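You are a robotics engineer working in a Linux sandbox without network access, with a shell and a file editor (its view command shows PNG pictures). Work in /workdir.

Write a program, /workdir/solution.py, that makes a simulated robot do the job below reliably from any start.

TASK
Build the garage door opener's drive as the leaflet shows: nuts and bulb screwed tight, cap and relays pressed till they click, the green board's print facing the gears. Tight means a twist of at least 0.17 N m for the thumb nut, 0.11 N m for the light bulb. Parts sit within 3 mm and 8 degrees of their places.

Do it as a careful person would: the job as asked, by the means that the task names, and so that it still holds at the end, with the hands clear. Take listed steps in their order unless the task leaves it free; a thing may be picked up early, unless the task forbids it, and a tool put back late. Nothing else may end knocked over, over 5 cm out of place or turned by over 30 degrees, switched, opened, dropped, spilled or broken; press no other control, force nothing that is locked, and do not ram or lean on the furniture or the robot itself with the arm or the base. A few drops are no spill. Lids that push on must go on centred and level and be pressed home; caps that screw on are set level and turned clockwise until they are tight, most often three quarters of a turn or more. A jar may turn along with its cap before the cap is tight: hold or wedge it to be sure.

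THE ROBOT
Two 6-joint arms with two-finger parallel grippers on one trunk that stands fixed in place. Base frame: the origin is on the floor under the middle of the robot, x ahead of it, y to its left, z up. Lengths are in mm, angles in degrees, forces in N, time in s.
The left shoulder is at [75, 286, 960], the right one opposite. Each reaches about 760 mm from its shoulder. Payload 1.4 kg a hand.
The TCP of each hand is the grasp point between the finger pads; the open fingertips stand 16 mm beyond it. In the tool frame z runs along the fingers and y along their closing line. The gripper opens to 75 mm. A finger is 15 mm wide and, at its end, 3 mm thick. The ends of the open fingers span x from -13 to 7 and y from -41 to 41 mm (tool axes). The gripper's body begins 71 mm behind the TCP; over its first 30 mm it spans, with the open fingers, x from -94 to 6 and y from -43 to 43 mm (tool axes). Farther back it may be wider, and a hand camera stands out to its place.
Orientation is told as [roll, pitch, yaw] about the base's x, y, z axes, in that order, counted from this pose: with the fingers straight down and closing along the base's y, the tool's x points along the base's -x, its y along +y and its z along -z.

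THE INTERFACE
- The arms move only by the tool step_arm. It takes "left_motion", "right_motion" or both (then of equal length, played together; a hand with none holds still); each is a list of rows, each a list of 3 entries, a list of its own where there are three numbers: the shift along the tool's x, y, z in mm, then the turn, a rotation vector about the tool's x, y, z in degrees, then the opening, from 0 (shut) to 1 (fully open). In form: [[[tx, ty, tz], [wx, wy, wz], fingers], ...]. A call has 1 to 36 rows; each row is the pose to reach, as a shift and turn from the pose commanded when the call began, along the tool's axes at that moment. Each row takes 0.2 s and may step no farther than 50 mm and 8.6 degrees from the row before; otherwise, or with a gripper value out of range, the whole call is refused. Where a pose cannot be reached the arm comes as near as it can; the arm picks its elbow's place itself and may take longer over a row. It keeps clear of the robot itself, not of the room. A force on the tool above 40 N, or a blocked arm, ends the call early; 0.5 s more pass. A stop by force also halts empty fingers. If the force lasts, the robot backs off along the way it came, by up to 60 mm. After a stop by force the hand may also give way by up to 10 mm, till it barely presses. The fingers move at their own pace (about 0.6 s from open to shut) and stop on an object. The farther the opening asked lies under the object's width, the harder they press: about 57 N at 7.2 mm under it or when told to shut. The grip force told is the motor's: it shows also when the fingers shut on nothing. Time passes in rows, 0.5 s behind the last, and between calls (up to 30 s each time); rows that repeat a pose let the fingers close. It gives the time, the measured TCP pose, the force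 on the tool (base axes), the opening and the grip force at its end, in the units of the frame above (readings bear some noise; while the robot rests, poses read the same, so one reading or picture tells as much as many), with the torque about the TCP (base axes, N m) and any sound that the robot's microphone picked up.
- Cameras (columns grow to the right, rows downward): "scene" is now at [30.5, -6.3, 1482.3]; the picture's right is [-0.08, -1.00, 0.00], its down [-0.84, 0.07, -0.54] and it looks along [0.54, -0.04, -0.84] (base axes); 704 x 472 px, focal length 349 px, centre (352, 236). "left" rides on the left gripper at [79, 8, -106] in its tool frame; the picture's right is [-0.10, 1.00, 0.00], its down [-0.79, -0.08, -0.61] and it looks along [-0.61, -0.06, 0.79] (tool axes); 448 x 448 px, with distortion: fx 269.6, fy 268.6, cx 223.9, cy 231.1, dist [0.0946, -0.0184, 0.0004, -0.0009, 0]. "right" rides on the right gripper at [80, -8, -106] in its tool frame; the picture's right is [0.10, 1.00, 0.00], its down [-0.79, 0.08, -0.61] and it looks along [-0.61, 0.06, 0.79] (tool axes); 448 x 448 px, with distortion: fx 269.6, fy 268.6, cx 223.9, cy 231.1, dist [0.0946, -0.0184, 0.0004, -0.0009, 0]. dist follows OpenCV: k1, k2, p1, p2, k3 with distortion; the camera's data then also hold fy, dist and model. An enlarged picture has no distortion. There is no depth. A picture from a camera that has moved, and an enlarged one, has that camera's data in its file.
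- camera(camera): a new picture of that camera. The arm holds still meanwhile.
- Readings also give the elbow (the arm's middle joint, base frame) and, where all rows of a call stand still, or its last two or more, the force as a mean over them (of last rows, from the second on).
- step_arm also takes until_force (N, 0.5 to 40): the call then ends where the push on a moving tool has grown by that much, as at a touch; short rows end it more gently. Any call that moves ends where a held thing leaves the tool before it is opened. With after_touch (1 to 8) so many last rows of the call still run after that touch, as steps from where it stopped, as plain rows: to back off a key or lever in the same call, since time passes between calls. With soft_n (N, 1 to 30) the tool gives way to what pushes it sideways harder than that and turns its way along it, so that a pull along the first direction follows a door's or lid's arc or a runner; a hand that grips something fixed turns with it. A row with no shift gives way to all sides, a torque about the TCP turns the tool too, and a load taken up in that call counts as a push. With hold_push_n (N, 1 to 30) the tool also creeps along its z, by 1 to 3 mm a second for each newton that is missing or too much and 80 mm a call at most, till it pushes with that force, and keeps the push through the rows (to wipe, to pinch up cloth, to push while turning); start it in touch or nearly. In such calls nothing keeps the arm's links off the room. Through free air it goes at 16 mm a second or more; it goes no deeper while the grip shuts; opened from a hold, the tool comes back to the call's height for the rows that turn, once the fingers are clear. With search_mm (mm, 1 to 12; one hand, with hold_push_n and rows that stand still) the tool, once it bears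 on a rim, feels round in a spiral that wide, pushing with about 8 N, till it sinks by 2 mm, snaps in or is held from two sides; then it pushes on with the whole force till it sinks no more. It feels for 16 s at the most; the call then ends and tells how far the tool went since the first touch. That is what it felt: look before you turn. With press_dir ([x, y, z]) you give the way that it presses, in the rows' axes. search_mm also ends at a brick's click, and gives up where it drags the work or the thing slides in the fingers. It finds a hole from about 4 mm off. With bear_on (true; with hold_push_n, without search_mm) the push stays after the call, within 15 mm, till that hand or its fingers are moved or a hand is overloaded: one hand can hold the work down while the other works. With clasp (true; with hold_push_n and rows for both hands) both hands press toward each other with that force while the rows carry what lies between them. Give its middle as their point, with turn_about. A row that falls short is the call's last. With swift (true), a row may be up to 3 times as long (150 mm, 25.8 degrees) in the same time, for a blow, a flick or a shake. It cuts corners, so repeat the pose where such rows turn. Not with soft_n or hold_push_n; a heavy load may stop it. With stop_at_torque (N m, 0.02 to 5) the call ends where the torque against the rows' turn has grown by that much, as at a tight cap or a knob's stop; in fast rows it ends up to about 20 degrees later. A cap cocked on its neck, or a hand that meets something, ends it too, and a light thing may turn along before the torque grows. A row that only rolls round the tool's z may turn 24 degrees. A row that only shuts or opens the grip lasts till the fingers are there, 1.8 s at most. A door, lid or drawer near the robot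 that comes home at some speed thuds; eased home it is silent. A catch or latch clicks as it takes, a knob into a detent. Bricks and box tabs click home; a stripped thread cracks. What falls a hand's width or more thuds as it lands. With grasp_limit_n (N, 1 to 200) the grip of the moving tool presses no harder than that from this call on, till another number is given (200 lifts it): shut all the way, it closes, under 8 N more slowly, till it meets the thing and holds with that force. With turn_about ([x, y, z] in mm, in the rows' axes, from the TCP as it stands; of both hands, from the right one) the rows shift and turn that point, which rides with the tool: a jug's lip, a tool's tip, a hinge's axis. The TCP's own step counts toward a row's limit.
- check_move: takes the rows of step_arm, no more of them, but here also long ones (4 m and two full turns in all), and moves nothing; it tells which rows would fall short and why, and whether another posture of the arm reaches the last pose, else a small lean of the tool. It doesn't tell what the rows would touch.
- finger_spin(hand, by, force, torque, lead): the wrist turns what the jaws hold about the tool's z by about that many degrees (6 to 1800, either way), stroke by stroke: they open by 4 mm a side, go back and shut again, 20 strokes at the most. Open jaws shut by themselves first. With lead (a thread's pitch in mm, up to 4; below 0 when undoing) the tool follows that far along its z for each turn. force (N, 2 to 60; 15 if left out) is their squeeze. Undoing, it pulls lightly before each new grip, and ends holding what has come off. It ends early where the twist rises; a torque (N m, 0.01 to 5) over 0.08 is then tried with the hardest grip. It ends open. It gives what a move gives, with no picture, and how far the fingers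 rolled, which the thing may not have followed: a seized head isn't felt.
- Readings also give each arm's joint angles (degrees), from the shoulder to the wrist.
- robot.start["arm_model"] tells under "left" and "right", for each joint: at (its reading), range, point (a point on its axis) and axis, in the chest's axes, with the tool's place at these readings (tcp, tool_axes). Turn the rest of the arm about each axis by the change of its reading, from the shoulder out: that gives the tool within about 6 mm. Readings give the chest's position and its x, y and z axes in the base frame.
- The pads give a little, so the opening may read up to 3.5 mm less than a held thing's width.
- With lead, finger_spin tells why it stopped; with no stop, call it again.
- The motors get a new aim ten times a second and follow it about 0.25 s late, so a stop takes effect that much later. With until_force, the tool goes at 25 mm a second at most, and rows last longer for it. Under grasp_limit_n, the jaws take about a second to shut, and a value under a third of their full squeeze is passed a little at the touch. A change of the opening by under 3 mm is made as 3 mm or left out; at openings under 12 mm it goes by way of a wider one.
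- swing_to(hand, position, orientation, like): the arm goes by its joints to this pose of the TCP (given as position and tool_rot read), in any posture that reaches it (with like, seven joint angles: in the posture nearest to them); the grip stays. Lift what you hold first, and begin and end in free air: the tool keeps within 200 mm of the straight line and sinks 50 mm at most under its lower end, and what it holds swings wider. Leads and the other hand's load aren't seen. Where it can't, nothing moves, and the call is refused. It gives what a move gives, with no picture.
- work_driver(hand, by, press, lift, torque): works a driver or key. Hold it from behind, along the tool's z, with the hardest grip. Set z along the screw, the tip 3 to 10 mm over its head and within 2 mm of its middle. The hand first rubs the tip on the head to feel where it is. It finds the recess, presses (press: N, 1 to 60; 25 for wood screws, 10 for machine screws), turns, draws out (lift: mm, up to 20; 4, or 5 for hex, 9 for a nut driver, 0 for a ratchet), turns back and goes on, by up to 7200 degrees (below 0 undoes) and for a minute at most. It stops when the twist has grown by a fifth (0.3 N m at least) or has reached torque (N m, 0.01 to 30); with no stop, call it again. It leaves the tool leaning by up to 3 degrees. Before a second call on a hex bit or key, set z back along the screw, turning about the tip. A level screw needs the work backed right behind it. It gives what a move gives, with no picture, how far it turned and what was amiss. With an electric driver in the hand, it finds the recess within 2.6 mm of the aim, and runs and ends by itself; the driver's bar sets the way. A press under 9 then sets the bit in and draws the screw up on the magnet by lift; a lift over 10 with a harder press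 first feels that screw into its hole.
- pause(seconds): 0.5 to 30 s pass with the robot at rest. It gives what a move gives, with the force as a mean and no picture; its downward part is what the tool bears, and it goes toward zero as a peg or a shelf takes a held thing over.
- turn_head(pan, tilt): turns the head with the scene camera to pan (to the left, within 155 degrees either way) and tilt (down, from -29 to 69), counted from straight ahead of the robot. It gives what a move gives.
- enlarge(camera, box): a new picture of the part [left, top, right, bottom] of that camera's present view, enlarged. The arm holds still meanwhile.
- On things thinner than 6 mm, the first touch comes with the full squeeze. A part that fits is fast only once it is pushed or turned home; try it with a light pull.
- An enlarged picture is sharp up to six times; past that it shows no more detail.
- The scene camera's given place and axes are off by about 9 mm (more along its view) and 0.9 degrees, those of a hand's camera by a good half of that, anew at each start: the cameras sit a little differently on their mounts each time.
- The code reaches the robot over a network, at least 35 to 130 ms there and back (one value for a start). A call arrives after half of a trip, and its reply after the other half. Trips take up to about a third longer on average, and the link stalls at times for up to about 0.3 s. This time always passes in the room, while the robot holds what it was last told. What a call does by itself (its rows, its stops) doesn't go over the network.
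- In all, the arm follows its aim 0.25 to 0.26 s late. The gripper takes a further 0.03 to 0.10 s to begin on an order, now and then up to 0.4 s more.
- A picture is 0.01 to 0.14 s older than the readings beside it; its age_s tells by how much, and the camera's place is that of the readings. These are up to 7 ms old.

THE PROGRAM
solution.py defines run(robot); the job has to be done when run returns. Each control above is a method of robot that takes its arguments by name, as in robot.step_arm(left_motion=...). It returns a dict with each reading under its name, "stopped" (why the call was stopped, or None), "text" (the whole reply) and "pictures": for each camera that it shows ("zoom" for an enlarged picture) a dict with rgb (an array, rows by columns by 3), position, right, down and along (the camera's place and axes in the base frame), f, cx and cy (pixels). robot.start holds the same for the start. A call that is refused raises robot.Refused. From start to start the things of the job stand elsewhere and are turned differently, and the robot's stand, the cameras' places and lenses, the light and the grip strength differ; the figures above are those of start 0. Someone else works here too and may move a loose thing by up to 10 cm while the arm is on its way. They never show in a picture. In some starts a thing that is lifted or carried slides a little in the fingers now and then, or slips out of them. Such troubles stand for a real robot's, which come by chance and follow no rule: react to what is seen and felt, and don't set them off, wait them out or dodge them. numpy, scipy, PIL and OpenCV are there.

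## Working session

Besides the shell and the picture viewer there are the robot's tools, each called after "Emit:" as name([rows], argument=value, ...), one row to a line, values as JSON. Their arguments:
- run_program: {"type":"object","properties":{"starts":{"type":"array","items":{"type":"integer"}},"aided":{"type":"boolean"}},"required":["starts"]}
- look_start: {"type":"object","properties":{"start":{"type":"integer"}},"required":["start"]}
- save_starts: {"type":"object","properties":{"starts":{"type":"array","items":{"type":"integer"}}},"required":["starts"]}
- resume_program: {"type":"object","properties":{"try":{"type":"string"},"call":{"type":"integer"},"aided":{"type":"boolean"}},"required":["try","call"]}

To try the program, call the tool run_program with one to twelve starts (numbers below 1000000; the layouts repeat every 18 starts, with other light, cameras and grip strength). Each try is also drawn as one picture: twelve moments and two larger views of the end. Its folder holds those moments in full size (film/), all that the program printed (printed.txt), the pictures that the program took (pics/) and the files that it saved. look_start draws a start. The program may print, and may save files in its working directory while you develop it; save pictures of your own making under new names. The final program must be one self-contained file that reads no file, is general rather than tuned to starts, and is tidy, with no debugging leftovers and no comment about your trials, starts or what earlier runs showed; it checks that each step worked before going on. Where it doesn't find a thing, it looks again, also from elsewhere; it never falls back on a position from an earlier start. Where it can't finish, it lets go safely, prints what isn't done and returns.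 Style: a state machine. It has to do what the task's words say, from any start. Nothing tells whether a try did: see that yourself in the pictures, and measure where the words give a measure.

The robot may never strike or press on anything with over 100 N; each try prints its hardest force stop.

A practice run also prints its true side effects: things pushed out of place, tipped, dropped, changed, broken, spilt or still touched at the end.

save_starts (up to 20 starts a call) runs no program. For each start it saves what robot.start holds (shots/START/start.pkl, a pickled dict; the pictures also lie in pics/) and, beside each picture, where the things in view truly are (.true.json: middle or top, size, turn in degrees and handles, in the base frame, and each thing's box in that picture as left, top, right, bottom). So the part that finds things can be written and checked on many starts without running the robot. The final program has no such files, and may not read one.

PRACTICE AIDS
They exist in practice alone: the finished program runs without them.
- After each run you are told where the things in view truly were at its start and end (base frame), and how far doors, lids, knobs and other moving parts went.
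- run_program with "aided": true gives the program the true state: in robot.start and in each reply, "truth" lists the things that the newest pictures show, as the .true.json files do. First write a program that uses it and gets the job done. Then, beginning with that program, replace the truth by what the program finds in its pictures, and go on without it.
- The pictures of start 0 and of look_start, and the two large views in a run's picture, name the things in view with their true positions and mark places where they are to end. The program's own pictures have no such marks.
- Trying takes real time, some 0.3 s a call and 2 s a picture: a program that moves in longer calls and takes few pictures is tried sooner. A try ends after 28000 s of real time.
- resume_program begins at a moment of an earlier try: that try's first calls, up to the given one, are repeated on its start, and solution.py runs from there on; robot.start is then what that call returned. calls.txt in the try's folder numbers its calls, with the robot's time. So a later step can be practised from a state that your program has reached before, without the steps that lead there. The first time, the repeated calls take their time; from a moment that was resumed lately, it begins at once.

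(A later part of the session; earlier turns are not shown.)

View /workdir/runs/002_start1/pics/000_scene.png

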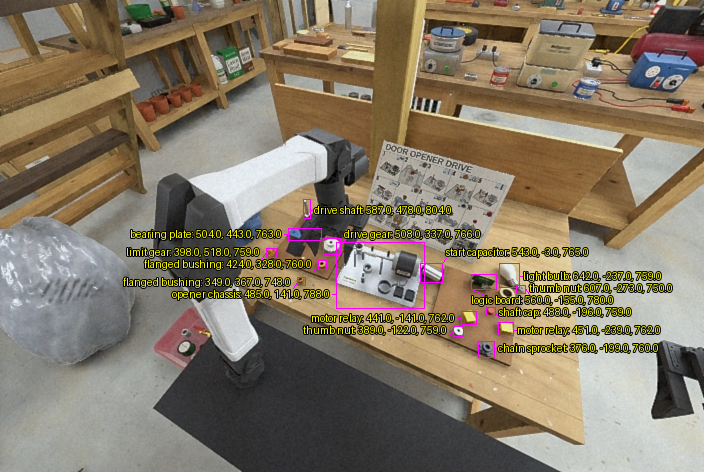

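```bash
cd /workdir; python3 -c "
import json,glob
for s in range(18):
    T={}
    for c in ['scene','left','right']:
        for t in json.load(open(f'shots/{s}/pics/000_{c}.true.json'))['things']:
            T[(t['name'],tuple(t['centre']))]=t
    print('start',s)
    for k in sorted(T):
        t=T[k]; print('   ',t['name'],t['centre'],t['size'],t['yaw'],t['tilt'],t['foot_top_z'],{a:b for a,b in t.items() if a not in ('name','centre','size','yaw','tilt','foot_top_z','box')})
" | cut -c1-150
```

```text
start 0
    bearing plate [480.0, 305.0, 763.0] [118.0, 32.0, 5.0] -90.0 0 [761.0, 766.0] {}
    chain sprocket [351.0, -424.0, 755.0] [40.0, 40.0, 16.0] -4.0 23 [740.0, 770.0] {}
    drive gear [444.0, 180.0, 766.0] [58.0, 58.0, 28.0] 90.0 0 [752.0, 780.0] {}
    drive shaft [564.0, 337.0, 804.0] [18.0, 18.0, 104.0] -90.0 0 [752.0, 856.0] {}
    flanged bushing [370.0, 202.0, 760.0] [26.0, 26.0, 17.0] 38.0 0 [752.0, 769.0] {}
    flanged bushing [385.0, 343.0, 760.0] [26.0, 26.0, 17.0] 45.0 0 [752.0, 769.0] {}
    limit gear [363.0, 400.0, 751.0] [34.0, 34.0, 22.0] 9.0 0 [740.0, 762.0] {}
    logic board [557.0, -317.0, 780.0] [60.0, 9.0, 56.0] -95.0 1 [752.0, 808.0] {}
    long spacer [564.0, 265.0, 787.0] [16.0, 16.0, 70.0] -90.0 0 [752.0, 822.0] {}
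    motor relay [364.0, -281.0, 762.0] [20.0, 26.0, 30.0] -168.0 90 [752.0, 772.0] {}
    motor relay [439.0, -384.0, 762.0] [20.0, 26.0, 30.0] 69.0 90 [752.0, 772.0] {}
    opener chassis [517.0, -11.0, 788.0] [250.0, 170.0, 97.0] -117.0 0 [740.0, 837.0] {}
    shaft cap [578.0, -418.0, 759.0] [20.0, 20.0, 14.0] 18.0 0 [752.0, 766.0] {}
    start capacitor [592.0, -226.0, 786.0] [34.0, 34.0, 69.0] -142.0 0 [752.0, 821.0] {}
    thumb nut [391.0, -328.0, 759.0] [25.0, 25.0, 14.0] 97.0 0 [752.0, 766.0] {}
    thumb nut [482.0, -254.0, 759.0] [25.0, 25.0, 14.0] 25.0 0 [752.0, 766.0] {}
start 1
    bearing plate [504.0, 443.0, 763.0] [118.0, 32.0, 5.0] -88.0 0 [761.0, 766.0] {}
    chain sprocket [376.0, -199.0, 760.0] [40.0, 40.0, 16.0] -67.0 0 [752.0, 768.0] {}
    drive gear [508.0, 337.0, 766.0] [58.0, 58.0, 28.0] -88.0 0 [752.0, 780.0] {}
    drive shaft [587.0, 478.0, 804.0] [18.0, 18.0, 104.0] -88.0 0 [752.0, 856.0] {}
    flanged bushing [349.0, 367.0, 748.0] [26.0, 26.0, 17.0] -70.0 180 [740.0, 757.0] {}
    flanged bushing [424.0, 328.0, 760.0] [26.0, 26.0, 17.0] -88.0 0 [752.0, 769.0] {}
    light bulb [642.0, -237.0, 759.0] [44.0, 44.0, 74.0] -56.0 79 [724.0, 794.0] {}
    limit gear [398.0, 518.0, 759.0] [34.0, 34.0, 22.0] 0.0 39 [739.0, 779.0] {}
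    logic board [560.0, -155.0, 780.0] [60.0, 9.0, 56.0] -90.0 1 [752.0, 808.0] {}
    motor relay [441.0, -141.0, 762.0] [20.0, 26.0, 30.0] -146.0 90 [752.0, 772.0] {}
    motor relay [451.0, -239.0, 762.0] [20.0, 26.0, 30.0] -146.0 90 [752.0, 772.0] {}
    opener chassis [485.0, 141.0, 788.0] [250.0, 170.0, 97.0] -86.0 0 [740.0, 837.0] {}
    shaft cap [488.0, -196.0, 759.0] [20.0, 20.0, 14.0] 71.0 0 [752.0, 766.0] {}
    start capacitor [543.0, -3.0, 765.0] [34.0, 34.0, 69.0] -32.0 75 [734.0, 796.0] {}
    thumb nut [389.0, -122.0, 759.0] [25.0, 25.0, 14.0] 94.0 0 [752.0, 766.0] {}
    thumb nut [607.0, -273.0, 750.0] [25.0, 25.0, 14.0] -169.0 27 [736.0, 764.0] {}
start 2
    bearing plate [549.0, 256.0, 763.0] [118.0, 32.0, 5.0] -92.0 0 [761.0, 766.0] {}
    chain sprocket [479.0, -440.0, 760.0] [40.0, 40.0, 16.0] 99.0 0 [752.0, 768.0] {}
    drive gear [545.0, 150.0, 766.0] [58.0, 58.0, 28.0] -92.0 0 [752.0, 780.0] {}
    drive shaft [634.0, 285.0, 804.0] [18.0, 18.0, 104.0] -92.0 0 [752.0, 856.0] {}
    flanged bushing [386.0, 163.0, 748.0] [26.0, 26.0, 17.0] 28.0 180 [740.0, 757.0] {}
    flanged bushing [501.0, 249.0, 760.0] [26.0, 26.0, 17.0] 134.0 0 [752.0, 769.0] {}
    limit gear [493.0, 350.0, 751.0] [34.0, 34.0, 22.0] 42.0 0 [740.0, 762.0] {}
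    logic board [610.0, -355.0, 780.0] [60.0, 9.0, 56.0] -90.0 1 [752.0, 808.0] {}
    long spacer [629.0, 141.0, 787.0] [16.0, 16.0, 70.0] -92.0 0 [752.0, 822.0] {}
    long spacer [631.0, 213.0, 787.0] [16.0, 16.0, 70.0] -92.0 0 [752.0, 822.0] {}
    motor relay [543.0, -449.0, 762.0] [20.0, 26.0, 30.0] -91.0 90 [752.0, 772.0] {}
    opener chassis [536.0, -65.0, 788.0] [250.0, 170.0, 97.0] -92.0 0 [740.0, 837.0] {}
    shaft cap [547.0, -202.0, 747.0] [20.0, 20.0, 14.0] 180.0 180 [740.0, 754.0] {}
    start capacitor [673.0, -313.0, 775.0] [34.0, 34.0, 69.0] -120.0 0 [740.0, 809.0] {}
    thumb nut [416.0, -309.0, 759.0] [25.0, 25.0, 14.0] -26.0 0 [752.0, 766.0] {}
    thumb nut [458.0, -232.0, 752.0] [25.0, 25.0, 14.0] 2.0 90 [734.0, 770.0] {}
start 3
    bearing plate [528.0, 290.0, 763.0] [118.0, 32.0, 5.0] -86.0 0 [761.0, 766.0] {}
    chain sprocket [398.0, -407.0, 755.0] [40.0, 40.0, 16.0] -135.0 24 [736.0, 774.0] {}
    drive gear [536.0, 184.0, 766.0] [58.0, 58.0, 28.0] -86.0 0 [752.0, 780.0] {}
    drive shaft [610.0, 328.0, 804.0] [18.0, 18.0, 104.0] -86.0 0 [752.0, 856.0] {}
    flanged bushing [434.0, 173.0, 760.0] [26.0, 26.0, 17.0] 24.0 0 [752.0, 769.0] {}
    flanged bushing [522.0, 401.0, 748.0] [26.0, 26.0, 17.0] 74.0 0 [740.0, 757.0] {}
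    limit gear [427.0, 234.0, 763.0] [34.0, 34.0, 22.0] -132.0 0 [752.0, 774.0] {}
    logic board [610.0, -305.0, 780.0] [60.0, 9.0, 56.0] -90.0 1 [752.0, 808.0] {}
    long spacer [615.0, 256.0, 787.0] [16.0, 16.0, 70.0] -86.0 0 [752.0, 822.0] {}
    long spacer [620.0, 184.0, 787.0] [16.0, 16.0, 70.0] -86.0 0 [752.0, 822.0] {}
    motor relay [395.0, -275.0, 756.0] [20.0, 26.0, 30.0] 165.0 90 [740.0, 771.0] {}
    opener chassis [540.0, -20.0, 788.0] [250.0, 170.0, 97.0] -90.0 0 [740.0, 837.0] {}
    shaft cap [491.0, -358.0, 759.0] [20.0, 20.0, 14.0] -170.0 0 [752.0, 766.0] {}
    start capacitor [589.0, -212.0, 786.0] [34.0, 34.0, 69.0] 153.0 0 [752.0, 821.0] {}
    thumb nut [446.0, -233.0, 759.0] [25.0, 25.0, 14.0] -90.0 0 [752.0, 766.0] {}
    thumb nut [475.0, -311.0, 759.0] [25.0, 25.0, 14.0] 146.0 0 [752.0, 766.0] {}
start 4
    bearing plate [501.0, 401.0, 763.0] [118.0, 32.0, 5.0] -93.0 0 [761.0, 766.0] {}
    chain sprocket [394.0, -327.0, 755.0] [40.0, 40.0, 16.0] 112.0 25 [738.0, 773.0] {}
    drive gear [524.0, 293.0, 766.0] [58.0, 58.0, 28.0] 0.0 0 [752.0, 780.0] {}
    drive shaft [586.0, 429.0, 804.0] [18.0, 18.0, 104.0] -93.0 0 [752.0, 856.0] {}
    flanged bushing [391.0, 490.0, 751.0] [26.0, 26.0, 17.0] 131.0 74 [734.0, 769.0] {}
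    flanged bushing [395.0, 302.0, 760.0] [26.0, 26.0, 17.0] 167.0 0 [752.0, 769.0] {}
    limit gear [427.0, 389.0, 763.0] [34.0, 34.0, 22.0] -59.0 0 [752.0, 774.0] {}
    logic board [560.0, -205.0, 780.0] [60.0, 9.0, 56.0] -90.0 1 [752.0, 808.0] {}
    long spacer [579.0, 285.0, 787.0] [16.0, 16.0, 70.0] -93.0 0 [752.0, 822.0] {}
    long spacer [583.0, 357.0, 787.0] [16.0, 16.0, 70.0] -93.0 0 [752.0, 822.0] {}
    motor relay [459.0, -97.0, 762.0] [20.0, 26.0, 30.0] 88.0 90 [752.0, 772.0] {}
    opener chassis [494.0, 92.0, 788.0] [250.0, 170.0, 97.0] -99.0 0 [740.0, 837.0] {}
    shaft cap [530.0, -265.0, 759.0] [20.0, 20.0, 14.0] -142.0 0 [752.0, 766.0] {}
    start capacitor [625.0, -189.0, 775.0] [34.0, 34.0, 69.0] -121.0 0 [740.0, 809.0] {}
    thumb nut [349.0, -211.0, 750.0] [25.0, 25.0, 14.0] 121.0 30 [735.0, 765.0] {}
    thumb nut [422.0, -262.0, 759.0] [25.0, 25.0, 14.0] 126.0 0 [752.0, 766.0] {}
start 5
    bearing plate [537.0, 204.0, 763.0] [118.0, 32.0, 5.0] -92.0 0 [761.0, 766.0] {}
    chain sprocket [427.0, -526.0, 756.0] [40.0, 40.0, 16.0] 95.0 26 [739.0, 772.0] {}
    drive gear [533.0, 98.0, 766.0] [58.0, 58.0, 28.0] -92.0 0 [752.0, 780.0] {}
    drive shaft [622.0, 233.0, 804.0] [18.0, 18.0, 104.0] -92.0 0 [752.0, 856.0] {}
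    flanged bushing [421.0, 69.0, 760.0] [26.0, 26.0, 17.0] 90.0 0 [752.0, 769.0] {}
    flanged bushing [530.0, 292.0, 748.0] [26.0, 26.0, 17.0] 15.0 0 [740.0, 757.0] {}
    limit gear [478.0, 233.0, 763.0] [34.0, 34.0, 22.0] -98.0 0 [752.0, 774.0] {}
    logic board [614.0, -402.0, 780.0] [60.0, 9.0, 56.0] -89.0 1 [752.0, 808.0] {}
    long spacer [617.0, 89.0, 787.0] [16.0, 16.0, 70.0] -92.0 0 [752.0, 822.0] {}
    long spacer [620.0, 161.0, 787.0] [16.0, 16.0, 70.0] -92.0 0 [752.0, 822.0] {}
    motor relay [484.0, -362.0, 762.0] [20.0, 26.0, 30.0] -103.0 90 [752.0, 772.0] {}
    opener chassis [519.0, -122.0, 788.0] [250.0, 170.0, 97.0] -97.0 0 [740.0, 837.0] {}
    shaft cap [424.0, -422.0, 759.0] [20.0, 20.0, 14.0] 128.0 0 [752.0, 766.0] {}
    start capacitor [708.0, -381.0, 775.0] [34.0, 34.0, 69.0] 61.0 0 [740.0, 809.0] {}
    thumb nut [403.0, -339.0, 751.0] [25.0, 25.0, 14.0] -20.0 49 [735.0, 767.0] {}
    thumb nut [504.0, -431.0, 759.0] [25.0, 25.0, 14.0] -21.0 0 [752.0, 766.0] {}
start 6
    bearing plate [530.0, 305.0, 763.0] [118.0, 32.0, 5.0] -90.0 0 [761.0, 766.0] {}
    chain sprocket [429.0, -401.0, 760.0] [40.0, 40.0, 16.0] -168.0 0 [752.0, 768.0] {}
    drive gear [530.0, 199.0, 766.0] [58.0, 58.0, 28.0] -90.0 0 [752.0, 780.0] {}
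    drive shaft [614.0, 337.0, 804.0] [18.0, 18.0, 104.0] -90.0 0 [752.0, 856.0] {}
    flanged bushing [438.0, 165.0, 760.0] [26.0, 26.0, 17.0] -94.0 0 [752.0, 769.0] {}
    flanged bushing [482.0, 326.0, 760.0] [26.0, 26.0, 17.0] -48.0 0 [752.0, 769.0] {}
    limit gear [417.0, 360.0, 763.0] [34.0, 34.0, 22.0] 108.0 0 [752.0, 774.0] {}
    logic board [616.0, -296.0, 780.0] [60.0, 9.0, 56.0] -85.0 1 [752.0, 808.0] {}
    long spacer [614.0, 193.0, 787.0] [16.0, 16.0, 70.0] -90.0 0 [752.0, 822.0] {}
    motor relay [427.0, -252.0, 762.0] [20.0, 26.0, 30.0] 148.0 90 [752.0, 772.0] {}
    motor relay [567.0, -436.0, 753.0] [20.0, 26.0, 30.0] -86.0 90 [740.0, 766.0] {}
    opener chassis [542.0, -19.0, 788.0] [250.0, 170.0, 97.0] -84.0 0 [740.0, 837.0] {}
    shaft cap [487.0, -228.0, 759.0] [20.0, 20.0, 14.0] -74.0 0 [752.0, 766.0] {}
    start capacitor [710.0, -259.0, 757.0] [34.0, 34.0, 69.0] -85.0 90 [735.0, 780.0] {}
    thumb nut [432.0, -190.0, 750.0] [25.0, 25.0, 14.0] 74.0 28 [736.0, 763.0] {}
    thumb nut [544.0, -234.0, 759.0] [25.0, 25.0, 14.0] 56.0 0 [752.0, 766.0] {}
start 7
    bearing plate [530.0, 205.0, 763.0] [118.0, 32.0, 5.0] -90.0 0 [761.0, 766.0] {}
    chain sprocket [435.0, -422.0, 760.0] [40.0, 40.0, 16.0] -102.0 0 [752.0, 768.0] {}
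    drive gear [530.0, 99.0, 766.0] [58.0, 58.0, 28.0] -90.0 0 [752.0, 780.0] {}
    drive shaft [614.0, 237.0, 804.0] [18.0, 18.0, 104.0] -90.0 0 [752.0, 856.0] {}
    flanged bushing [418.0, 182.0, 760.0] [26.0, 26.0, 17.0] -121.0 0 [752.0, 769.0] {}
    flanged bushing [421.0, 70.0, 760.0] [26.0, 26.0, 17.0] 164.0 0 [752.0, 769.0] {}
    limit gear [488.0, 301.0, 751.0] [34.0, 34.0, 22.0] 171.0 0 [740.0, 762.0] {}
    logic board [610.0, -405.0, 780.0] [60.0, 9.0, 56.0] -90.0 1 [752.0, 808.0] {}
    long spacer [614.0, 93.0, 787.0] [16.0, 16.0, 70.0] -90.0 0 [752.0, 822.0] {}
    long spacer [614.0, 165.0, 787.0] [16.0, 16.0, 70.0] -90.0 0 [752.0, 822.0] {}
    motor relay [439.0, -505.0, 762.0] [20.0, 26.0, 30.0] -117.0 90 [752.0, 772.0] {}
    opener chassis [491.0, -119.0, 788.0] [250.0, 170.0, 97.0] -119.0 0 [740.0, 837.0] {}
    shaft cap [539.0, -450.0, 759.0] [20.0, 20.0, 14.0] -28.0 0 [752.0, 766.0] {}
    start capacitor [669.0, -282.0, 775.0] [34.0, 34.0, 69.0] -152.0 0 [740.0, 809.0] {}
    thumb nut [488.0, -308.0, 759.0] [25.0, 25.0, 14.0] -180.0 0 [752.0, 766.0] {}
    thumb nut [546.0, -310.0, 759.0] [25.0, 25.0, 14.0] 4.0 0 [752.0, 766.0] {}
start 8
    bearing plate [530.0, 255.0, 763.0] [118.0, 32.0, 5.0] -90.0 0 [761.0, 766.0] {}
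    chain sprocket [450.0, -464.0, 760.0] [40.0, 40.0, 16.0] -11.0 0 [752.0, 768.0] {}
    drive gear [530.0, 149.0, 766.0] [58.0, 58.0, 28.0] -90.0 0 [752.0, 780.0] {}
    drive shaft [614.0, 287.0, 804.0] [18.0, 18.0, 104.0] -90.0 0 [752.0, 856.0] {}
    flanged bushing [392.0, 211.0, 751.0] [26.0, 26.0, 17.0] -137.0 74 [734.0, 769.0] {}
    flanged bushing [464.0, 175.0, 760.0] [26.0, 26.0, 17.0] 137.0 0 [752.0, 769.0] {}
    limit gear [468.0, 344.0, 756.0] [34.0, 34.0, 22.0] -30.0 22 [738.0, 775.0] {}
    logic board [610.0, -355.0, 780.0] [60.0, 9.0, 56.0] -90.0 1 [752.0, 808.0] {}
    long spacer [614.0, 143.0, 787.0] [16.0, 16.0, 70.0] -90.0 0 [752.0, 822.0] {}
    long spacer [614.0, 215.0, 787.0] [16.0, 16.0, 70.0] -90.0 0 [752.0, 822.0] {}
    motor relay [578.0, -247.0, 762.0] [20.0, 26.0, 30.0] 103.0 90 [752.0, 772.0] {}
    opener chassis [499.0, -76.0, 788.0] [250.0, 170.0, 97.0] -94.0 0 [740.0, 837.0] {}
    shaft cap [440.0, -400.0, 759.0] [20.0, 20.0, 14.0] -95.0 0 [752.0, 766.0] {}
    start capacitor [712.0, -278.0, 757.0] [34.0, 34.0, 69.0] -87.0 90 [735.0, 780.0] {}
    thumb nut [490.0, -290.0, 759.0] [25.0, 25.0, 14.0] -97.0 0 [752.0, 766.0] {}
    thumb nut [573.0, -303.0, 759.0] [25.0, 25.0, 14.0] -19.0 0 [752.0, 766.0] {}
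start 9
    bearing plate [486.0, 452.0, 763.0] [118.0, 32.0, 5.0] -89.0 0 [761.0, 766.0] {}
    chain sprocket [465.0, -274.0, 760.0] [40.0, 40.0, 16.0] 47.0 0 [752.0, 768.0] {}
    drive gear [514.0, 321.0, 766.0] [58.0, 58.0, 28.0] 73.0 0 [752.0, 780.0] {}
    drive shaft [570.0, 486.0, 804.0] [18.0, 18.0, 104.0] -89.0 0 [752.0, 856.0] {}
    flanged bushing [385.0, 331.0, 760.0] [26.0, 26.0, 17.0] -97.0 0 [752.0, 769.0] {}
    flanged bushing [414.0, 420.0, 760.0] [26.0, 26.0, 17.0] 30.0 0 [752.0, 769.0] {}
    limit gear [602.0, 554.0, 751.0] [34.0, 34.0, 22.0] -8.0 0 [740.0, 762.0] {}
    logic board [569.0, -167.0, 780.0] [60.0, 9.0, 56.0] -86.0 1 [752.0, 808.0] {}
    long spacer [571.0, 414.0, 787.0] [16.0, 16.0, 70.0] -89.0 0 [752.0, 822.0] {}
    long spacer [573.0, 342.0, 787.0] [16.0, 16.0, 70.0] -89.0 0 [752.0, 822.0] {}
    motor relay [411.0, -103.0, 762.0] [20.0, 26.0, 30.0] 9.0 90 [752.0, 772.0] {}
    opener chassis [465.0, 167.0, 788.0] [250.0, 170.0, 97.0] -4.0 0 [740.0, 837.0] {}
    shaft cap [523.0, -104.0, 759.0] [20.0, 20.0, 14.0] -3.0 0 [752.0, 766.0] {}
    start capacitor [598.0, -95.0, 786.0] [34.0, 34.0, 69.0] -133.0 0 [752.0, 821.0] {}
    thumb nut [354.0, -107.0, 750.0] [25.0, 25.0, 14.0] -150.0 29 [736.0, 764.0] {}
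    thumb nut [428.0, -184.0, 759.0] [25.0, 25.0, 14.0] -63.0 0 [752.0, 766.0] {}
start 10
    bearing plate [530.0, 355.0, 763.0] [118.0, 32.0, 5.0] -90.0 0 [761.0, 766.0] {}
    chain sprocket [454.0, -362.0, 760.0] [40.0, 40.0, 16.0] -91.0 0 [752.0, 768.0] {}
    drive gear [530.0, 249.0, 766.0] [58.0, 58.0, 28.0] -90.0 0 [752.0, 780.0] {}
    drive shaft [614.0, 387.0, 804.0] [18.0, 18.0, 104.0] -90.0 0 [752.0, 856.0] {}
    flanged bushing [370.0, 328.0, 748.0] [26.0, 26.0, 17.0] 135.0 180 [740.0, 757.0] {}
    flanged bushing [498.0, 440.0, 748.0] [26.0, 26.0, 17.0] -91.0 0 [740.0, 757.0] {}
    limit gear [418.0, 416.0, 763.0] [34.0, 34.0, 22.0] 114.0 0 [752.0, 774.0] {}
    logic board [610.0, -255.0, 780.0] [60.0, 9.0, 56.0] -90.0 1 [752.0, 808.0] {}
    long spacer [614.0, 243.0, 787.0] [16.0, 16.0, 70.0] -90.0 0 [752.0, 822.0] {}
    motor relay [517.0, -191.0, 762.0] [20.0, 26.0, 30.0] -113.0 90 [752.0, 772.0] {}
    motor relay [537.0, -244.0, 762.0] [20.0, 26.0, 30.0] -113.0 90 [752.0, 772.0] {}
    opener chassis [505.0, 16.0, 788.0] [250.0, 170.0, 97.0] -100.0 0 [740.0, 837.0] {}
    shaft cap [526.0, -375.0, 752.0] [20.0, 20.0, 14.0] 1.0 43 [739.0, 764.0] {}
    start capacitor [701.0, -207.0, 757.0] [34.0, 34.0, 69.0] 90.0 90 [737.0, 778.0] {}
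    thumb nut [459.0, -217.0, 759.0] [25.0, 25.0, 14.0] -85.0 0 [752.0, 766.0] {}
    thumb nut [577.0, -309.0, 759.0] [25.0, 25.0, 14.0] -76.0 0 [752.0, 766.0] {}
start 11
    bearing plate [530.0, 305.0, 763.0] [118.0, 32.0, 5.0] -90.0 0 [761.0, 766.0] {}
    chain sprocket [444.0, -405.0, 760.0] [40.0, 40.0, 16.0] 115.0 0 [752.0, 768.0] {}
    drive gear [530.0, 199.0, 766.0] [58.0, 58.0, 28.0] -90.0 0 [752.0, 780.0] {}
    drive shaft [614.0, 337.0, 804.0] [18.0, 18.0, 104.0] -90.0 0 [752.0, 856.0] {}
    flanged bushing [423.0, 330.0, 760.0] [26.0, 26.0, 17.0] 46.0 0 [752.0, 769.0] {}
    flanged bushing [462.0, 202.0, 760.0] [26.0, 26.0, 17.0] -34.0 0 [752.0, 769.0] {}
    limit gear [564.0, 403.0, 751.0] [34.0, 34.0, 22.0] -139.0 0 [740.0, 762.0] {}
    logic board [614.0, -296.0, 780.0] [60.0, 9.0, 56.0] -89.0 1 [752.0, 808.0] {}
    long spacer [614.0, 193.0, 787.0] [16.0, 16.0, 70.0] -90.0 0 [752.0, 822.0] {}
    long spacer [614.0, 265.0, 787.0] [16.0, 16.0, 70.0] -90.0 0 [752.0, 822.0] {}
    motor relay [440.0, -317.0, 762.0] [20.0, 26.0, 30.0] -120.0 90 [752.0, 772.0] {}
    opener chassis [538.0, -21.0, 788.0] [250.0, 170.0, 97.0] -91.0 0 [740.0, 837.0] {}
    shaft cap [540.0, -159.0, 747.0] [20.0, 20.0, 14.0] 37.0 180 [740.0, 754.0] {}
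    start capacitor [675.0, -187.0, 775.0] [34.0, 34.0, 69.0] 66.0 0 [740.0, 809.0] {}
    thumb nut [421.0, -271.0, 759.0] [25.0, 25.0, 14.0] 155.0 0 [752.0, 766.0] {}
    thumb nut [501.0, -364.0, 759.0] [25.0, 25.0, 14.0] 140.0 0 [752.0, 766.0] {}
start 12
    bearing plate [530.0, 255.0, 763.0] [118.0, 32.0, 5.0] -90.0 0 [761.0, 766.0] {}
    chain sprocket [439.0, -450.0, 760.0] [40.0, 40.0, 16.0] 175.0 0 [752.0, 768.0] {}
    drive gear [398.0, 279.0, 763.0] [58.0, 58.0, 28.0] -85.0 19 [739.0, 786.0] {}
    drive shaft [614.0, 287.0, 804.0] [18.0, 18.0, 104.0] -90.0 0 [752.0, 856.0] {}
    flanged bushing [467.0, 240.0, 760.0] [26.0, 26.0, 17.0] -108.0 0 [752.0, 769.0] {}
    flanged bushing [554.0, 131.0, 760.0] [26.0, 26.0, 17.0] -86.0 0 [752.0, 769.0] {}
    limit gear [524.0, 364.0, 751.0] [34.0, 34.0, 22.0] -156.0 0 [740.0, 762.0] {}
    logic board [610.0, -355.0, 780.0] [60.0, 9.0, 56.0] -90.0 1 [752.0, 808.0] {}
    long spacer [614.0, 143.0, 787.0] [16.0, 16.0, 70.0] -90.0 0 [752.0, 822.0] {}
    long spacer [614.0, 215.0, 787.0] [16.0, 16.0, 70.0] -90.0 0 [752.0, 822.0] {}
    motor relay [452.0, -318.0, 762.0] [20.0, 26.0, 30.0] -94.0 90 [752.0, 772.0] {}
    opener chassis [508.0, -90.0, 788.0] [250.0, 170.0, 97.0] -85.0 0 [740.0, 837.0] {}
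    shaft cap [451.0, -273.0, 759.0] [20.0, 20.0, 14.0] -139.0 0 [752.0, 766.0] {}
    start capacitor [695.0, -376.0, 775.0] [34.0, 34.0, 69.0] -62.0 0 [740.0, 809.0] {}
    thumb nut [548.0, -453.0, 759.0] [25.0, 25.0, 14.0] -135.0 0 [752.0, 766.0] {}
    thumb nut [561.0, -404.0, 759.0] [25.0, 25.0, 14.0] 134.0 0 [752.0, 766.0] {}
start 13
    bearing plate [530.0, 405.0, 763.0] [118.0, 32.0, 5.0] -90.0 0 [761.0, 766.0] {}
    chain sprocket [441.0, -219.0, 760.0] [40.0, 40.0, 16.0] 0.0 0 [752.0, 768.0] {}
    drive gear [397.0, 389.0, 762.0] [58.0, 58.0, 28.0] 17.0 19 [737.0, 787.0] {}
    drive shaft [614.0, 437.0, 804.0] [18.0, 18.0, 104.0] -90.0 0 [752.0, 856.0] {}
    flanged bushing [367.0, 268.0, 748.0] [26.0, 26.0, 17.0] -167.0 180 [740.0, 757.0] {}
    flanged bushing [438.0, 466.0, 760.0] [26.0, 26.0, 17.0] 124.0 0 [752.0, 769.0] {}
    limit gear [577.0, 503.0, 751.0] [34.0, 34.0, 22.0] 9.0 0 [740.0, 762.0] {}
    logic board [610.0, -205.0, 780.0] [60.0, 9.0, 56.0] -90.0 1 [752.0, 808.0] {}
    long spacer [614.0, 293.0, 787.0] [16.0, 16.0, 70.0] -90.0 0 [752.0, 822.0] {}
    motor relay [439.0, -176.0, 762.0] [20.0, 26.0, 30.0] -118.0 90 [752.0, 772.0] {}
    motor relay [489.0, -247.0, 762.0] [20.0, 26.0, 30.0] -118.0 90 [752.0, 772.0] {}
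    opener chassis [514.0, 71.0, 788.0] [250.0, 170.0, 97.0] -86.0 0 [740.0, 837.0] {}
    shaft cap [520.0, -161.0, 759.0] [20.0, 20.0, 14.0] 112.0 0 [752.0, 766.0] {}
    start capacitor [705.0, -171.0, 757.0] [34.0, 34.0, 69.0] -90.0 90 [733.0, 781.0] {}
    thumb nut [401.0, -90.0, 750.0] [25.0, 25.0, 14.0] 170.0 29 [736.0, 763.0] {}
    thumb nut [461.0, -327.0, 752.0] [25.0, 25.0, 14.0] 0.0 90 [737.0, 767.0] {}
start 14
    bearing plate [529.0, 406.0, 763.0] [118.0, 32.0, 5.0] -92.0 0 [761.0, 766.0] {}
    chain sprocket [417.0, -262.0, 760.0] [40.0, 40.0, 16.0] 93.0 0 [752.0, 768.0] {}
    drive gear [502.0, 299.0, 766.0] [58.0, 58.0, 28.0] 73.0 0 [752.0, 780.0] {}
    drive shaft [614.0, 436.0, 804.0] [18.0, 18.0, 104.0] -92.0 0 [752.0, 856.0] {}
    flanged bushing [414.0, 295.0, 760.0] [26.0, 26.0, 17.0] 131.0 0 [752.0, 769.0] {}
    flanged bushing [427.0, 409.0, 760.0] [26.0, 26.0, 17.0] 168.0 0 [752.0, 769.0] {}
    limit gear [470.0, 501.0, 751.0] [34.0, 34.0, 22.0] 129.0 0 [740.0, 762.0] {}
    logic board [610.0, -205.0, 780.0] [60.0, 9.0, 56.0] -90.0 1 [752.0, 808.0] {}
    long spacer [609.0, 292.0, 787.0] [16.0, 16.0, 70.0] -92.0 0 [752.0, 822.0] {}
    long spacer [611.0, 364.0, 787.0] [16.0, 16.0, 70.0] -92.0 0 [752.0, 822.0] {}
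    motor relay [565.0, -187.0, 762.0] [20.0, 26.0, 30.0] -97.0 90 [752.0, 772.0] {}
    opener chassis [525.0, 59.0, 788.0] [250.0, 170.0, 97.0] -87.0 0 [740.0, 837.0] {}
    shaft cap [500.0, -102.0, 759.0] [20.0, 20.0, 14.0] 19.0 0 [752.0, 766.0] {}
    start capacitor [700.0, -215.0, 758.0] [34.0, 34.0, 69.0] 88.0 90 [734.0, 781.0] {}
    thumb nut [458.0, -326.0, 750.0] [25.0, 25.0, 14.0] 165.0 28 [736.0, 763.0] {}
    thumb nut [533.0, -293.0, 759.0] [25.0, 25.0, 14.0] -151.0 0 [752.0, 766.0] {}
start 15
    bearing plate [530.0, 305.0, 763.0] [118.0, 32.0, 5.0] -90.0 0 [761.0, 766.0] {}
    chain sprocket [405.0, -241.0, 758.0] [40.0, 40.0, 16.0] -26.0 38 [736.0, 780.0] {}
    drive gear [530.0, 199.0, 766.0] [58.0, 58.0, 28.0] -90.0 0 [752.0, 780.0] {}
    drive shaft [614.0, 337.0, 804.0] [18.0, 18.0, 104.0] -90.0 0 [752.0, 856.0] {}
    flanged bushing [425.0, 109.0, 748.0] [26.0, 26.0, 17.0] -62.0 180 [740.0, 757.0] {}
    flanged bushing [504.0, 410.0, 748.0] [26.0, 26.0, 17.0] 168.0 0 [740.0, 757.0] {}
    limit gear [479.0, 351.0, 763.0] [34.0, 34.0, 22.0] 34.0 0 [752.0, 774.0] {}
    logic board [610.0, -305.0, 780.0] [60.0, 9.0, 56.0] -90.0 1 [752.0, 808.0] {}
    long spacer [614.0, 193.0, 787.0] [16.0, 16.0, 70.0] -90.0 0 [752.0, 822.0] {}
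    long spacer [614.0, 265.0, 787.0] [16.0, 16.0, 70.0] -90.0 0 [752.0, 822.0] {}
    motor relay [470.0, -227.0, 762.0] [20.0, 26.0, 30.0] 65.0 90 [752.0, 772.0] {}
    opener chassis [533.0, -45.0, 788.0] [250.0, 170.0, 97.0] -90.0 0 [740.0, 837.0] {}
    shaft cap [448.0, -398.0, 759.0] [20.0, 20.0, 14.0] 95.0 0 [752.0, 766.0] {}
    start capacitor [640.0, -229.0, 786.0] [34.0, 34.0, 69.0] 176.0 0 [752.0, 821.0] {}
    thumb nut [395.0, -321.0, 752.0] [25.0, 25.0, 14.0] 93.0 90 [734.0, 770.0] {}
    thumb nut [468.0, -326.0, 759.0] [25.0, 25.0, 14.0] 89.0 0 [752.0, 766.0] {}
start 16
    bearing plate [480.0, 305.0, 763.0] [118.0, 32.0, 5.0] -90.0 0 [761.0, 766.0] {}
    chain sprocket [419.0, -400.0, 760.0] [40.0, 40.0, 16.0] 30.0 0 [752.0, 768.0] {}
    drive gear [448.0, 191.0, 766.0] [58.0, 58.0, 28.0] 97.0 0 [752.0, 780.0] {}
    drive shaft [564.0, 337.0, 804.0] [18.0, 18.0, 104.0] -90.0 0 [752.0, 856.0] {}
    flanged bushing [374.0, 195.0, 760.0] [26.0, 26.0, 17.0] 5.0 0 [752.0, 769.0] {}
    flanged bushing [513.0, 413.0, 748.0] [26.0, 26.0, 17.0] -3.0 0 [740.0, 757.0] {}
    limit gear [418.0, 384.0, 759.0] [34.0, 34.0, 22.0] -153.0 36 [736.0, 781.0] {}
    logic board [560.0, -305.0, 780.0] [60.0, 9.0, 56.0] -90.0 1 [752.0, 808.0] {}
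    long spacer [564.0, 193.0, 787.0] [16.0, 16.0, 70.0] -90.0 0 [752.0, 822.0] {}
    motor relay [484.0, -357.0, 762.0] [20.0, 26.0, 30.0] -102.0 90 [752.0, 772.0] {}
    motor relay [521.0, -300.0, 762.0] [20.0, 26.0, 30.0] -102.0 90 [752.0, 772.0] {}
    opener chassis [503.0, -22.0, 788.0] [250.0, 170.0, 97.0] -121.0 0 [740.0, 837.0] {}
    shaft cap [519.0, -201.0, 759.0] [20.0, 20.0, 14.0] 100.0 0 [752.0, 766.0] {}
    start capacitor [620.0, -332.0, 775.0] [34.0, 34.0, 69.0] -4.0 0 [740.0, 809.0] {}
    thumb nut [401.0, -273.0, 759.0] [25.0, 25.0, 14.0] 176.0 0 [752.0, 766.0] {}
    thumb nut [414.0, -323.0, 759.0] [25.0, 25.0, 14.0] -141.0 0 [752.0, 766.0] {}
start 17
    bearing plate [479.0, 350.0, 763.0] [118.0, 32.0, 5.0] -87.0 0 [761.0, 766.0] {}
    chain sprocket [369.0, -297.0, 758.0] [40.0, 40.0, 16.0] -14.0 38 [737.0, 779.0] {}
    drive gear [484.0, 244.0, 766.0] [58.0, 58.0, 28.0] -87.0 0 [752.0, 780.0] {}
    drive shaft [562.0, 386.0, 804.0] [18.0, 18.0, 104.0] -87.0 0 [752.0, 856.0] {}
    flanged bushing [400.0, 235.0, 760.0] [26.0, 26.0, 17.0] -87.0 0 [752.0, 769.0] {}
    flanged bushing [521.0, 459.0, 748.0] [26.0, 26.0, 17.0] -1.0 0 [740.0, 757.0] {}
    limit gear [414.0, 380.0, 763.0] [34.0, 34.0, 22.0] -162.0 0 [752.0, 774.0] {}
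    logic board [573.0, -264.0, 780.0] [60.0, 9.0, 56.0] -89.0 1 [752.0, 808.0] {}
    long spacer [565.0, 314.0, 787.0] [16.0, 16.0, 70.0] -87.0 0 [752.0, 822.0] {}
    long spacer [568.0, 242.0, 787.0] [16.0, 16.0, 70.0] -87.0 0 [752.0, 822.0] {}
    motor relay [456.0, -125.0, 753.0] [20.0, 26.0, 30.0] 100.0 90 [740.0, 766.0] {}
    opener chassis [498.0, 41.0, 788.0] [250.0, 170.0, 97.0] -98.0 0 [740.0, 837.0] {}
    shaft cap [337.0, -225.0, 747.0] [20.0, 20.0, 14.0] -81.0 180 [740.0, 754.0] {}
    start capacitor [676.0, -236.0, 757.0] [34.0, 34.0, 69.0] -90.0 90 [740.0, 774.0] {}
    thumb nut [375.0, -166.0, 759.0] [25.0, 25.0, 14.0] -84.0 0 [752.0, 766.0] {}
    thumb nut [461.0, -288.0, 759.0] [25.0, 25.0, 14.0] 144.0 0 [752.0, 766.0] {}
```

```bash
cd /workdir; python3 -c "
from PIL import Image
ims=[Image.open(f'shots/{s}/pics/000_scene.png') for s in range(18)]
for k in range(2):
    W=Image.new('RGB',(704*3,472*3))
    for i in range(9): W.paste(ims[k*9+i],((i%3)*704,(i//3)*472))
    W.save(f'/tmp/m{k}.png')
"
```

```text
(no output)
```

View /tmp/m0.png

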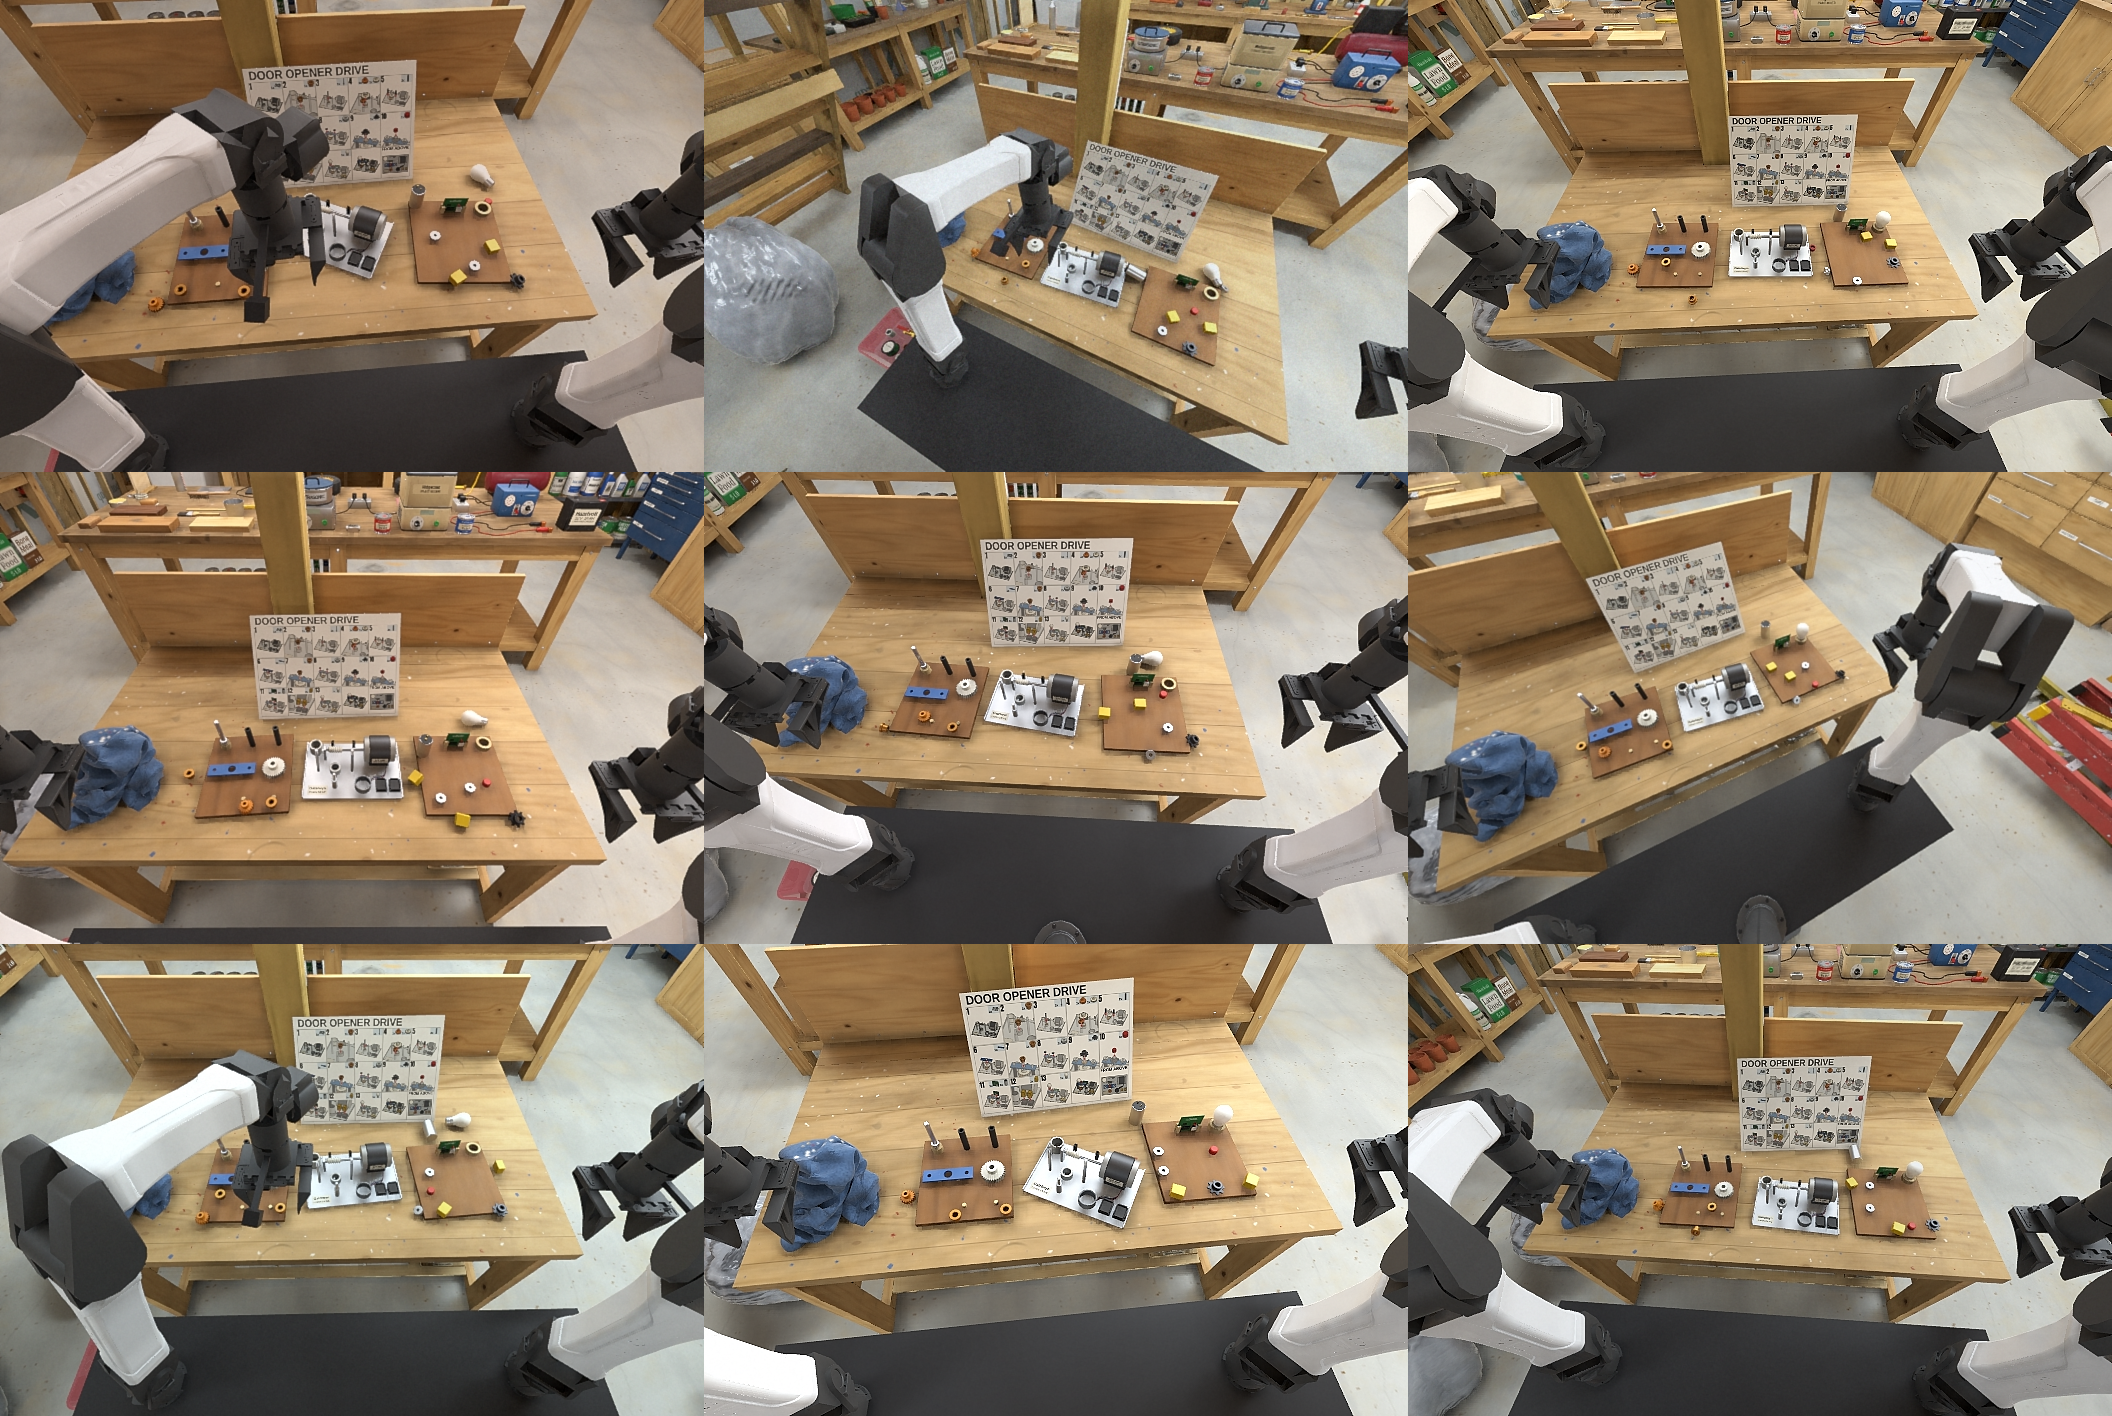

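```bash
cd /workdir; cat > solution.py <<'EOF'
import numpy as np
from PIL import Image
def run(robot):
    def sv(r,name,key):
        Image.fromarray(r['pictures'][key]['rgb']).save(name+'.png')
    r=robot.swing_to(hand='left',position=[200,480,1000],orientation=[0,0,0])
    print(r['text'])
    r=robot.camera(camera='scene'); print(r['text'])
    for j,y in enumerate([55,115]):
        for i,x in enumerate([240,300,350]):
            r=robot.enlarge(camera='scene',box=[x,y,x+80,y+75]); print(r['text']); print({k:v for k,v in r['pictures']['zoom'].items() if k!='rgb'}, r['pictures']['zoom']['rgb'].shape)
    r=robot.enlarge(camera='scene',box=[235,55,425,195])
    r=robot.enlarge(camera='scene',box=[285,185,405,285])
    r=robot.enlarge(camera='scene',box=[140,190,290,320])
    r=robot.enlarge(camera='scene',box=[400,160,540,300])
EOF
```

```text
(no output)
```

Emit:
run_program(starts=[0], aided=true)

```text
start 0: the program ran to its end; ended at 3 s after 12 calls; force stops 0; side effects: none; picture: runs/003_start0/film.png
truly, at the start (base frame, mm): opener chassis middle [517.0, -11.0, 788.0], turned -117.0 degrees; flanged bushing middle [370.0, 202.0, 760.0], turned 38.0 degrees; flanged bushing middle [385.0, 343.0, 760.0], turned 45.0 degrees; drive shaft middle [564.0, 337.0, 804.0], turned -90.0 degrees; drive gear middle [444.0, 180.0, 766.0], turned 90.0 degrees; limit gear middle [363.0, 400.0, 751.0], turned 9.0 degrees; long spacer middle [564.0, 265.0, 787.0], turned -90.0 degrees; bearing plate middle [480.0, 305.0, 763.0], turned -90.0 degrees; chain sprocket middle [351.0, -424.0, 755.0], turned -4.0 degrees; start capacitor middle [592.0, -226.0, 786.0], turned -142.0 degrees; logic board middle [557.0, -317.0, 780.0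], turned -95.0 degrees; thumb nut middle [391.0, -328.0, 759.0], turned 97.0 degrees; thumb nut middle [482.0, -254.0, 759.0], turned 25.0 degrees; shaft cap middle [578.0, -418.0, 759.0], turned 18.0 degrees; motor relay middle [364.0, -281.0, 762.0], turned -168.0 degrees; motor relay middle [439.0, -384.0, 762.0], turned 69.0 degrees
truly, at the end (base frame, mm): opener chassis middle [517.0, -11.0, 788.0], turned -117.0 degrees; flanged bushing middle [370.0, 202.0, 760.0], turned 38.0 degrees; flanged bushing middle [385.0, 343.0, 760.0], turned 45.0 degrees; drive shaft middle [564.0, 337.0, 804.0], turned -90.0 degrees; drive gear middle [444.0, 180.0, 766.0], turned 90.0 degrees; limit gear middle [363.0, 400.0, 751.0], turned 9.0 degrees; long spacer middle [564.0, 265.0, 787.0], turned -90.0 degrees; long spacer middle [564.0, 193.0, 787.0], turned -90.0 degrees; bearing plate middle [480.0, 305.0, 763.0], turned -90.0 degrees; chain sprocket middle [351.0, -424.0, 755.0], turned -4.0 degrees; start capacitor middle [592.0, -226.0, 786.0], turned -142.0 degrees; logic board middle [557.0, -317.0, 780.0], turned -95.0 degrees; thumb nut middle [391.0, -328.0, 759.0], turned 97.0 degrees; thumb nut middle [482.0, -254.0, 759.0], turned 25.0 degrees; shaft cap middle [578.0, -418.0, 759.0], turned 18.0 degrees; motor relay middle [364.0, -281.0, 762.0], turned -168.0 degrees
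clock: 1.8
left_position: [201.2, 482.3, 999.6]
left_tool_rot: [0.4, 0.2, 0.1]
left_contact_force: [2.4, 1.8, 1.7]
left_torque: [0.02, 0.03, 0.04]
left_finger_gap: 75.1
left_gripper_force: 0.1
left_joint angles: [-44.3, -2.7, 0.0, 102.8, 79.7, 90.4, -44.2]
left_elbow: [65.2, 305.0, 1224.0]
right_position: [243.4, -490.9, 982.1]
right_tool_rot: [-0.7, 0.1, -0.2]
right_contact_force: [0.1, 0.2, 0.6]
right_torque: [-0.01, 0.01, -0.04]
right_finger_gap: 75.1
right_gripper_force: 0.0
right_joint angles: [-39.7, 5.0, 0.0, 98.9, 75.7, 90.6, -39.5]
right_elbow: [93.1, -327.0, 1223.0]
chest position: [-0.1, 0.1, 960.1]
chest axes: [[1.0, 0.0001, 0.0], [-0.0001, 1.0, 0.0], [0.0, 0.0, 1.0]]
head pan, tilt: [-4.7, 57.1]
taken
6.29 times; it has an f, cx and cy of its own
{'position': array([  30.4,   -6.3, 1482.3]), 'right': array([-0.0823, -0.9966,  0.    ]), 'down': array([-0.8371,  0.0691, -0.5426]), 'along': array([ 0.5408, -0.0447, -0.84  ]), 'f': 2198.8, 'cx': 805.1, 'cy': 1139.1, 'age_s': 0.054} (472, 704, 3)
6.29 times; it has an f, cx and cy of its own
{'position': array([  30.5,   -6.3, 1482.3]), 'right': array([-0.0823, -0.9966,  0.    ]), 'down': array([-0.8371,  0.0692, -0.5426]), 'along': array([ 0.5407, -0.0447, -0.84  ]), 'f': 2198.8, 'cx': 427.5, 'cy': 1139.1, 'age_s': 0.041} (472, 704, 3)
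6.29 times; it has an f, cx and cy of its own
{'position': array([  30.5,   -6.3, 1482.3]), 'right': array([-0.0824, -0.9966,  0.    ]), 'down': array([-0.8371,  0.0692, -0.5426]), 'along': array([ 0.5407, -0.0447, -0.84  ]), 'f': 2198.8, 'cx': 112.9, 'cy': 1139.1, 'age_s': 0.037} (472, 704, 3)
6.29 times; it has an f, cx and cy of its own
{'position': array([  30.5,   -6.3, 1482.3]), 'right': array([-0.0824, -0.9966,  0.    ]), 'down': array([-0.8371,  0.0692, -0.5426]), 'along': array([ 0.5407, -0.0447, -0.84  ]), 'f': 2198.8, 'cx': 805.1, 'cy': 761.5, 'age_s': 0.053} (472, 704, 3)
6.29 times; it has an f, cx and cy of its own
{'position': array([  30.5,   -6.3, 1482.3]), 'right': array([-0.0824, -0.9966,  0.    ]), 'down': array([-0.8371,  0.0692, -0.5426]), 'along': array([ 0.5407, -0.0447, -0.84  ]), 'f': 2198.8, 'cx': 427.5, 'cy': 761.5, 'age_s': 0.026} (472, 704, 3)
6.29 times; it has an f, cx and cy of its own
{'position': array([  30.5,   -6.3, 1482.3]), 'right': array([-0.0824, -0.9966,  0.    ]), 'down': array([-0.8371,  0.0692, -0.5426]), 'along': array([ 0.5407, -0.0447, -0.84  ]), 'f': 2198.8, 'cx': 112.9, 'cy': 761.5, 'age_s': 0.022} (472, 704, 3)
```

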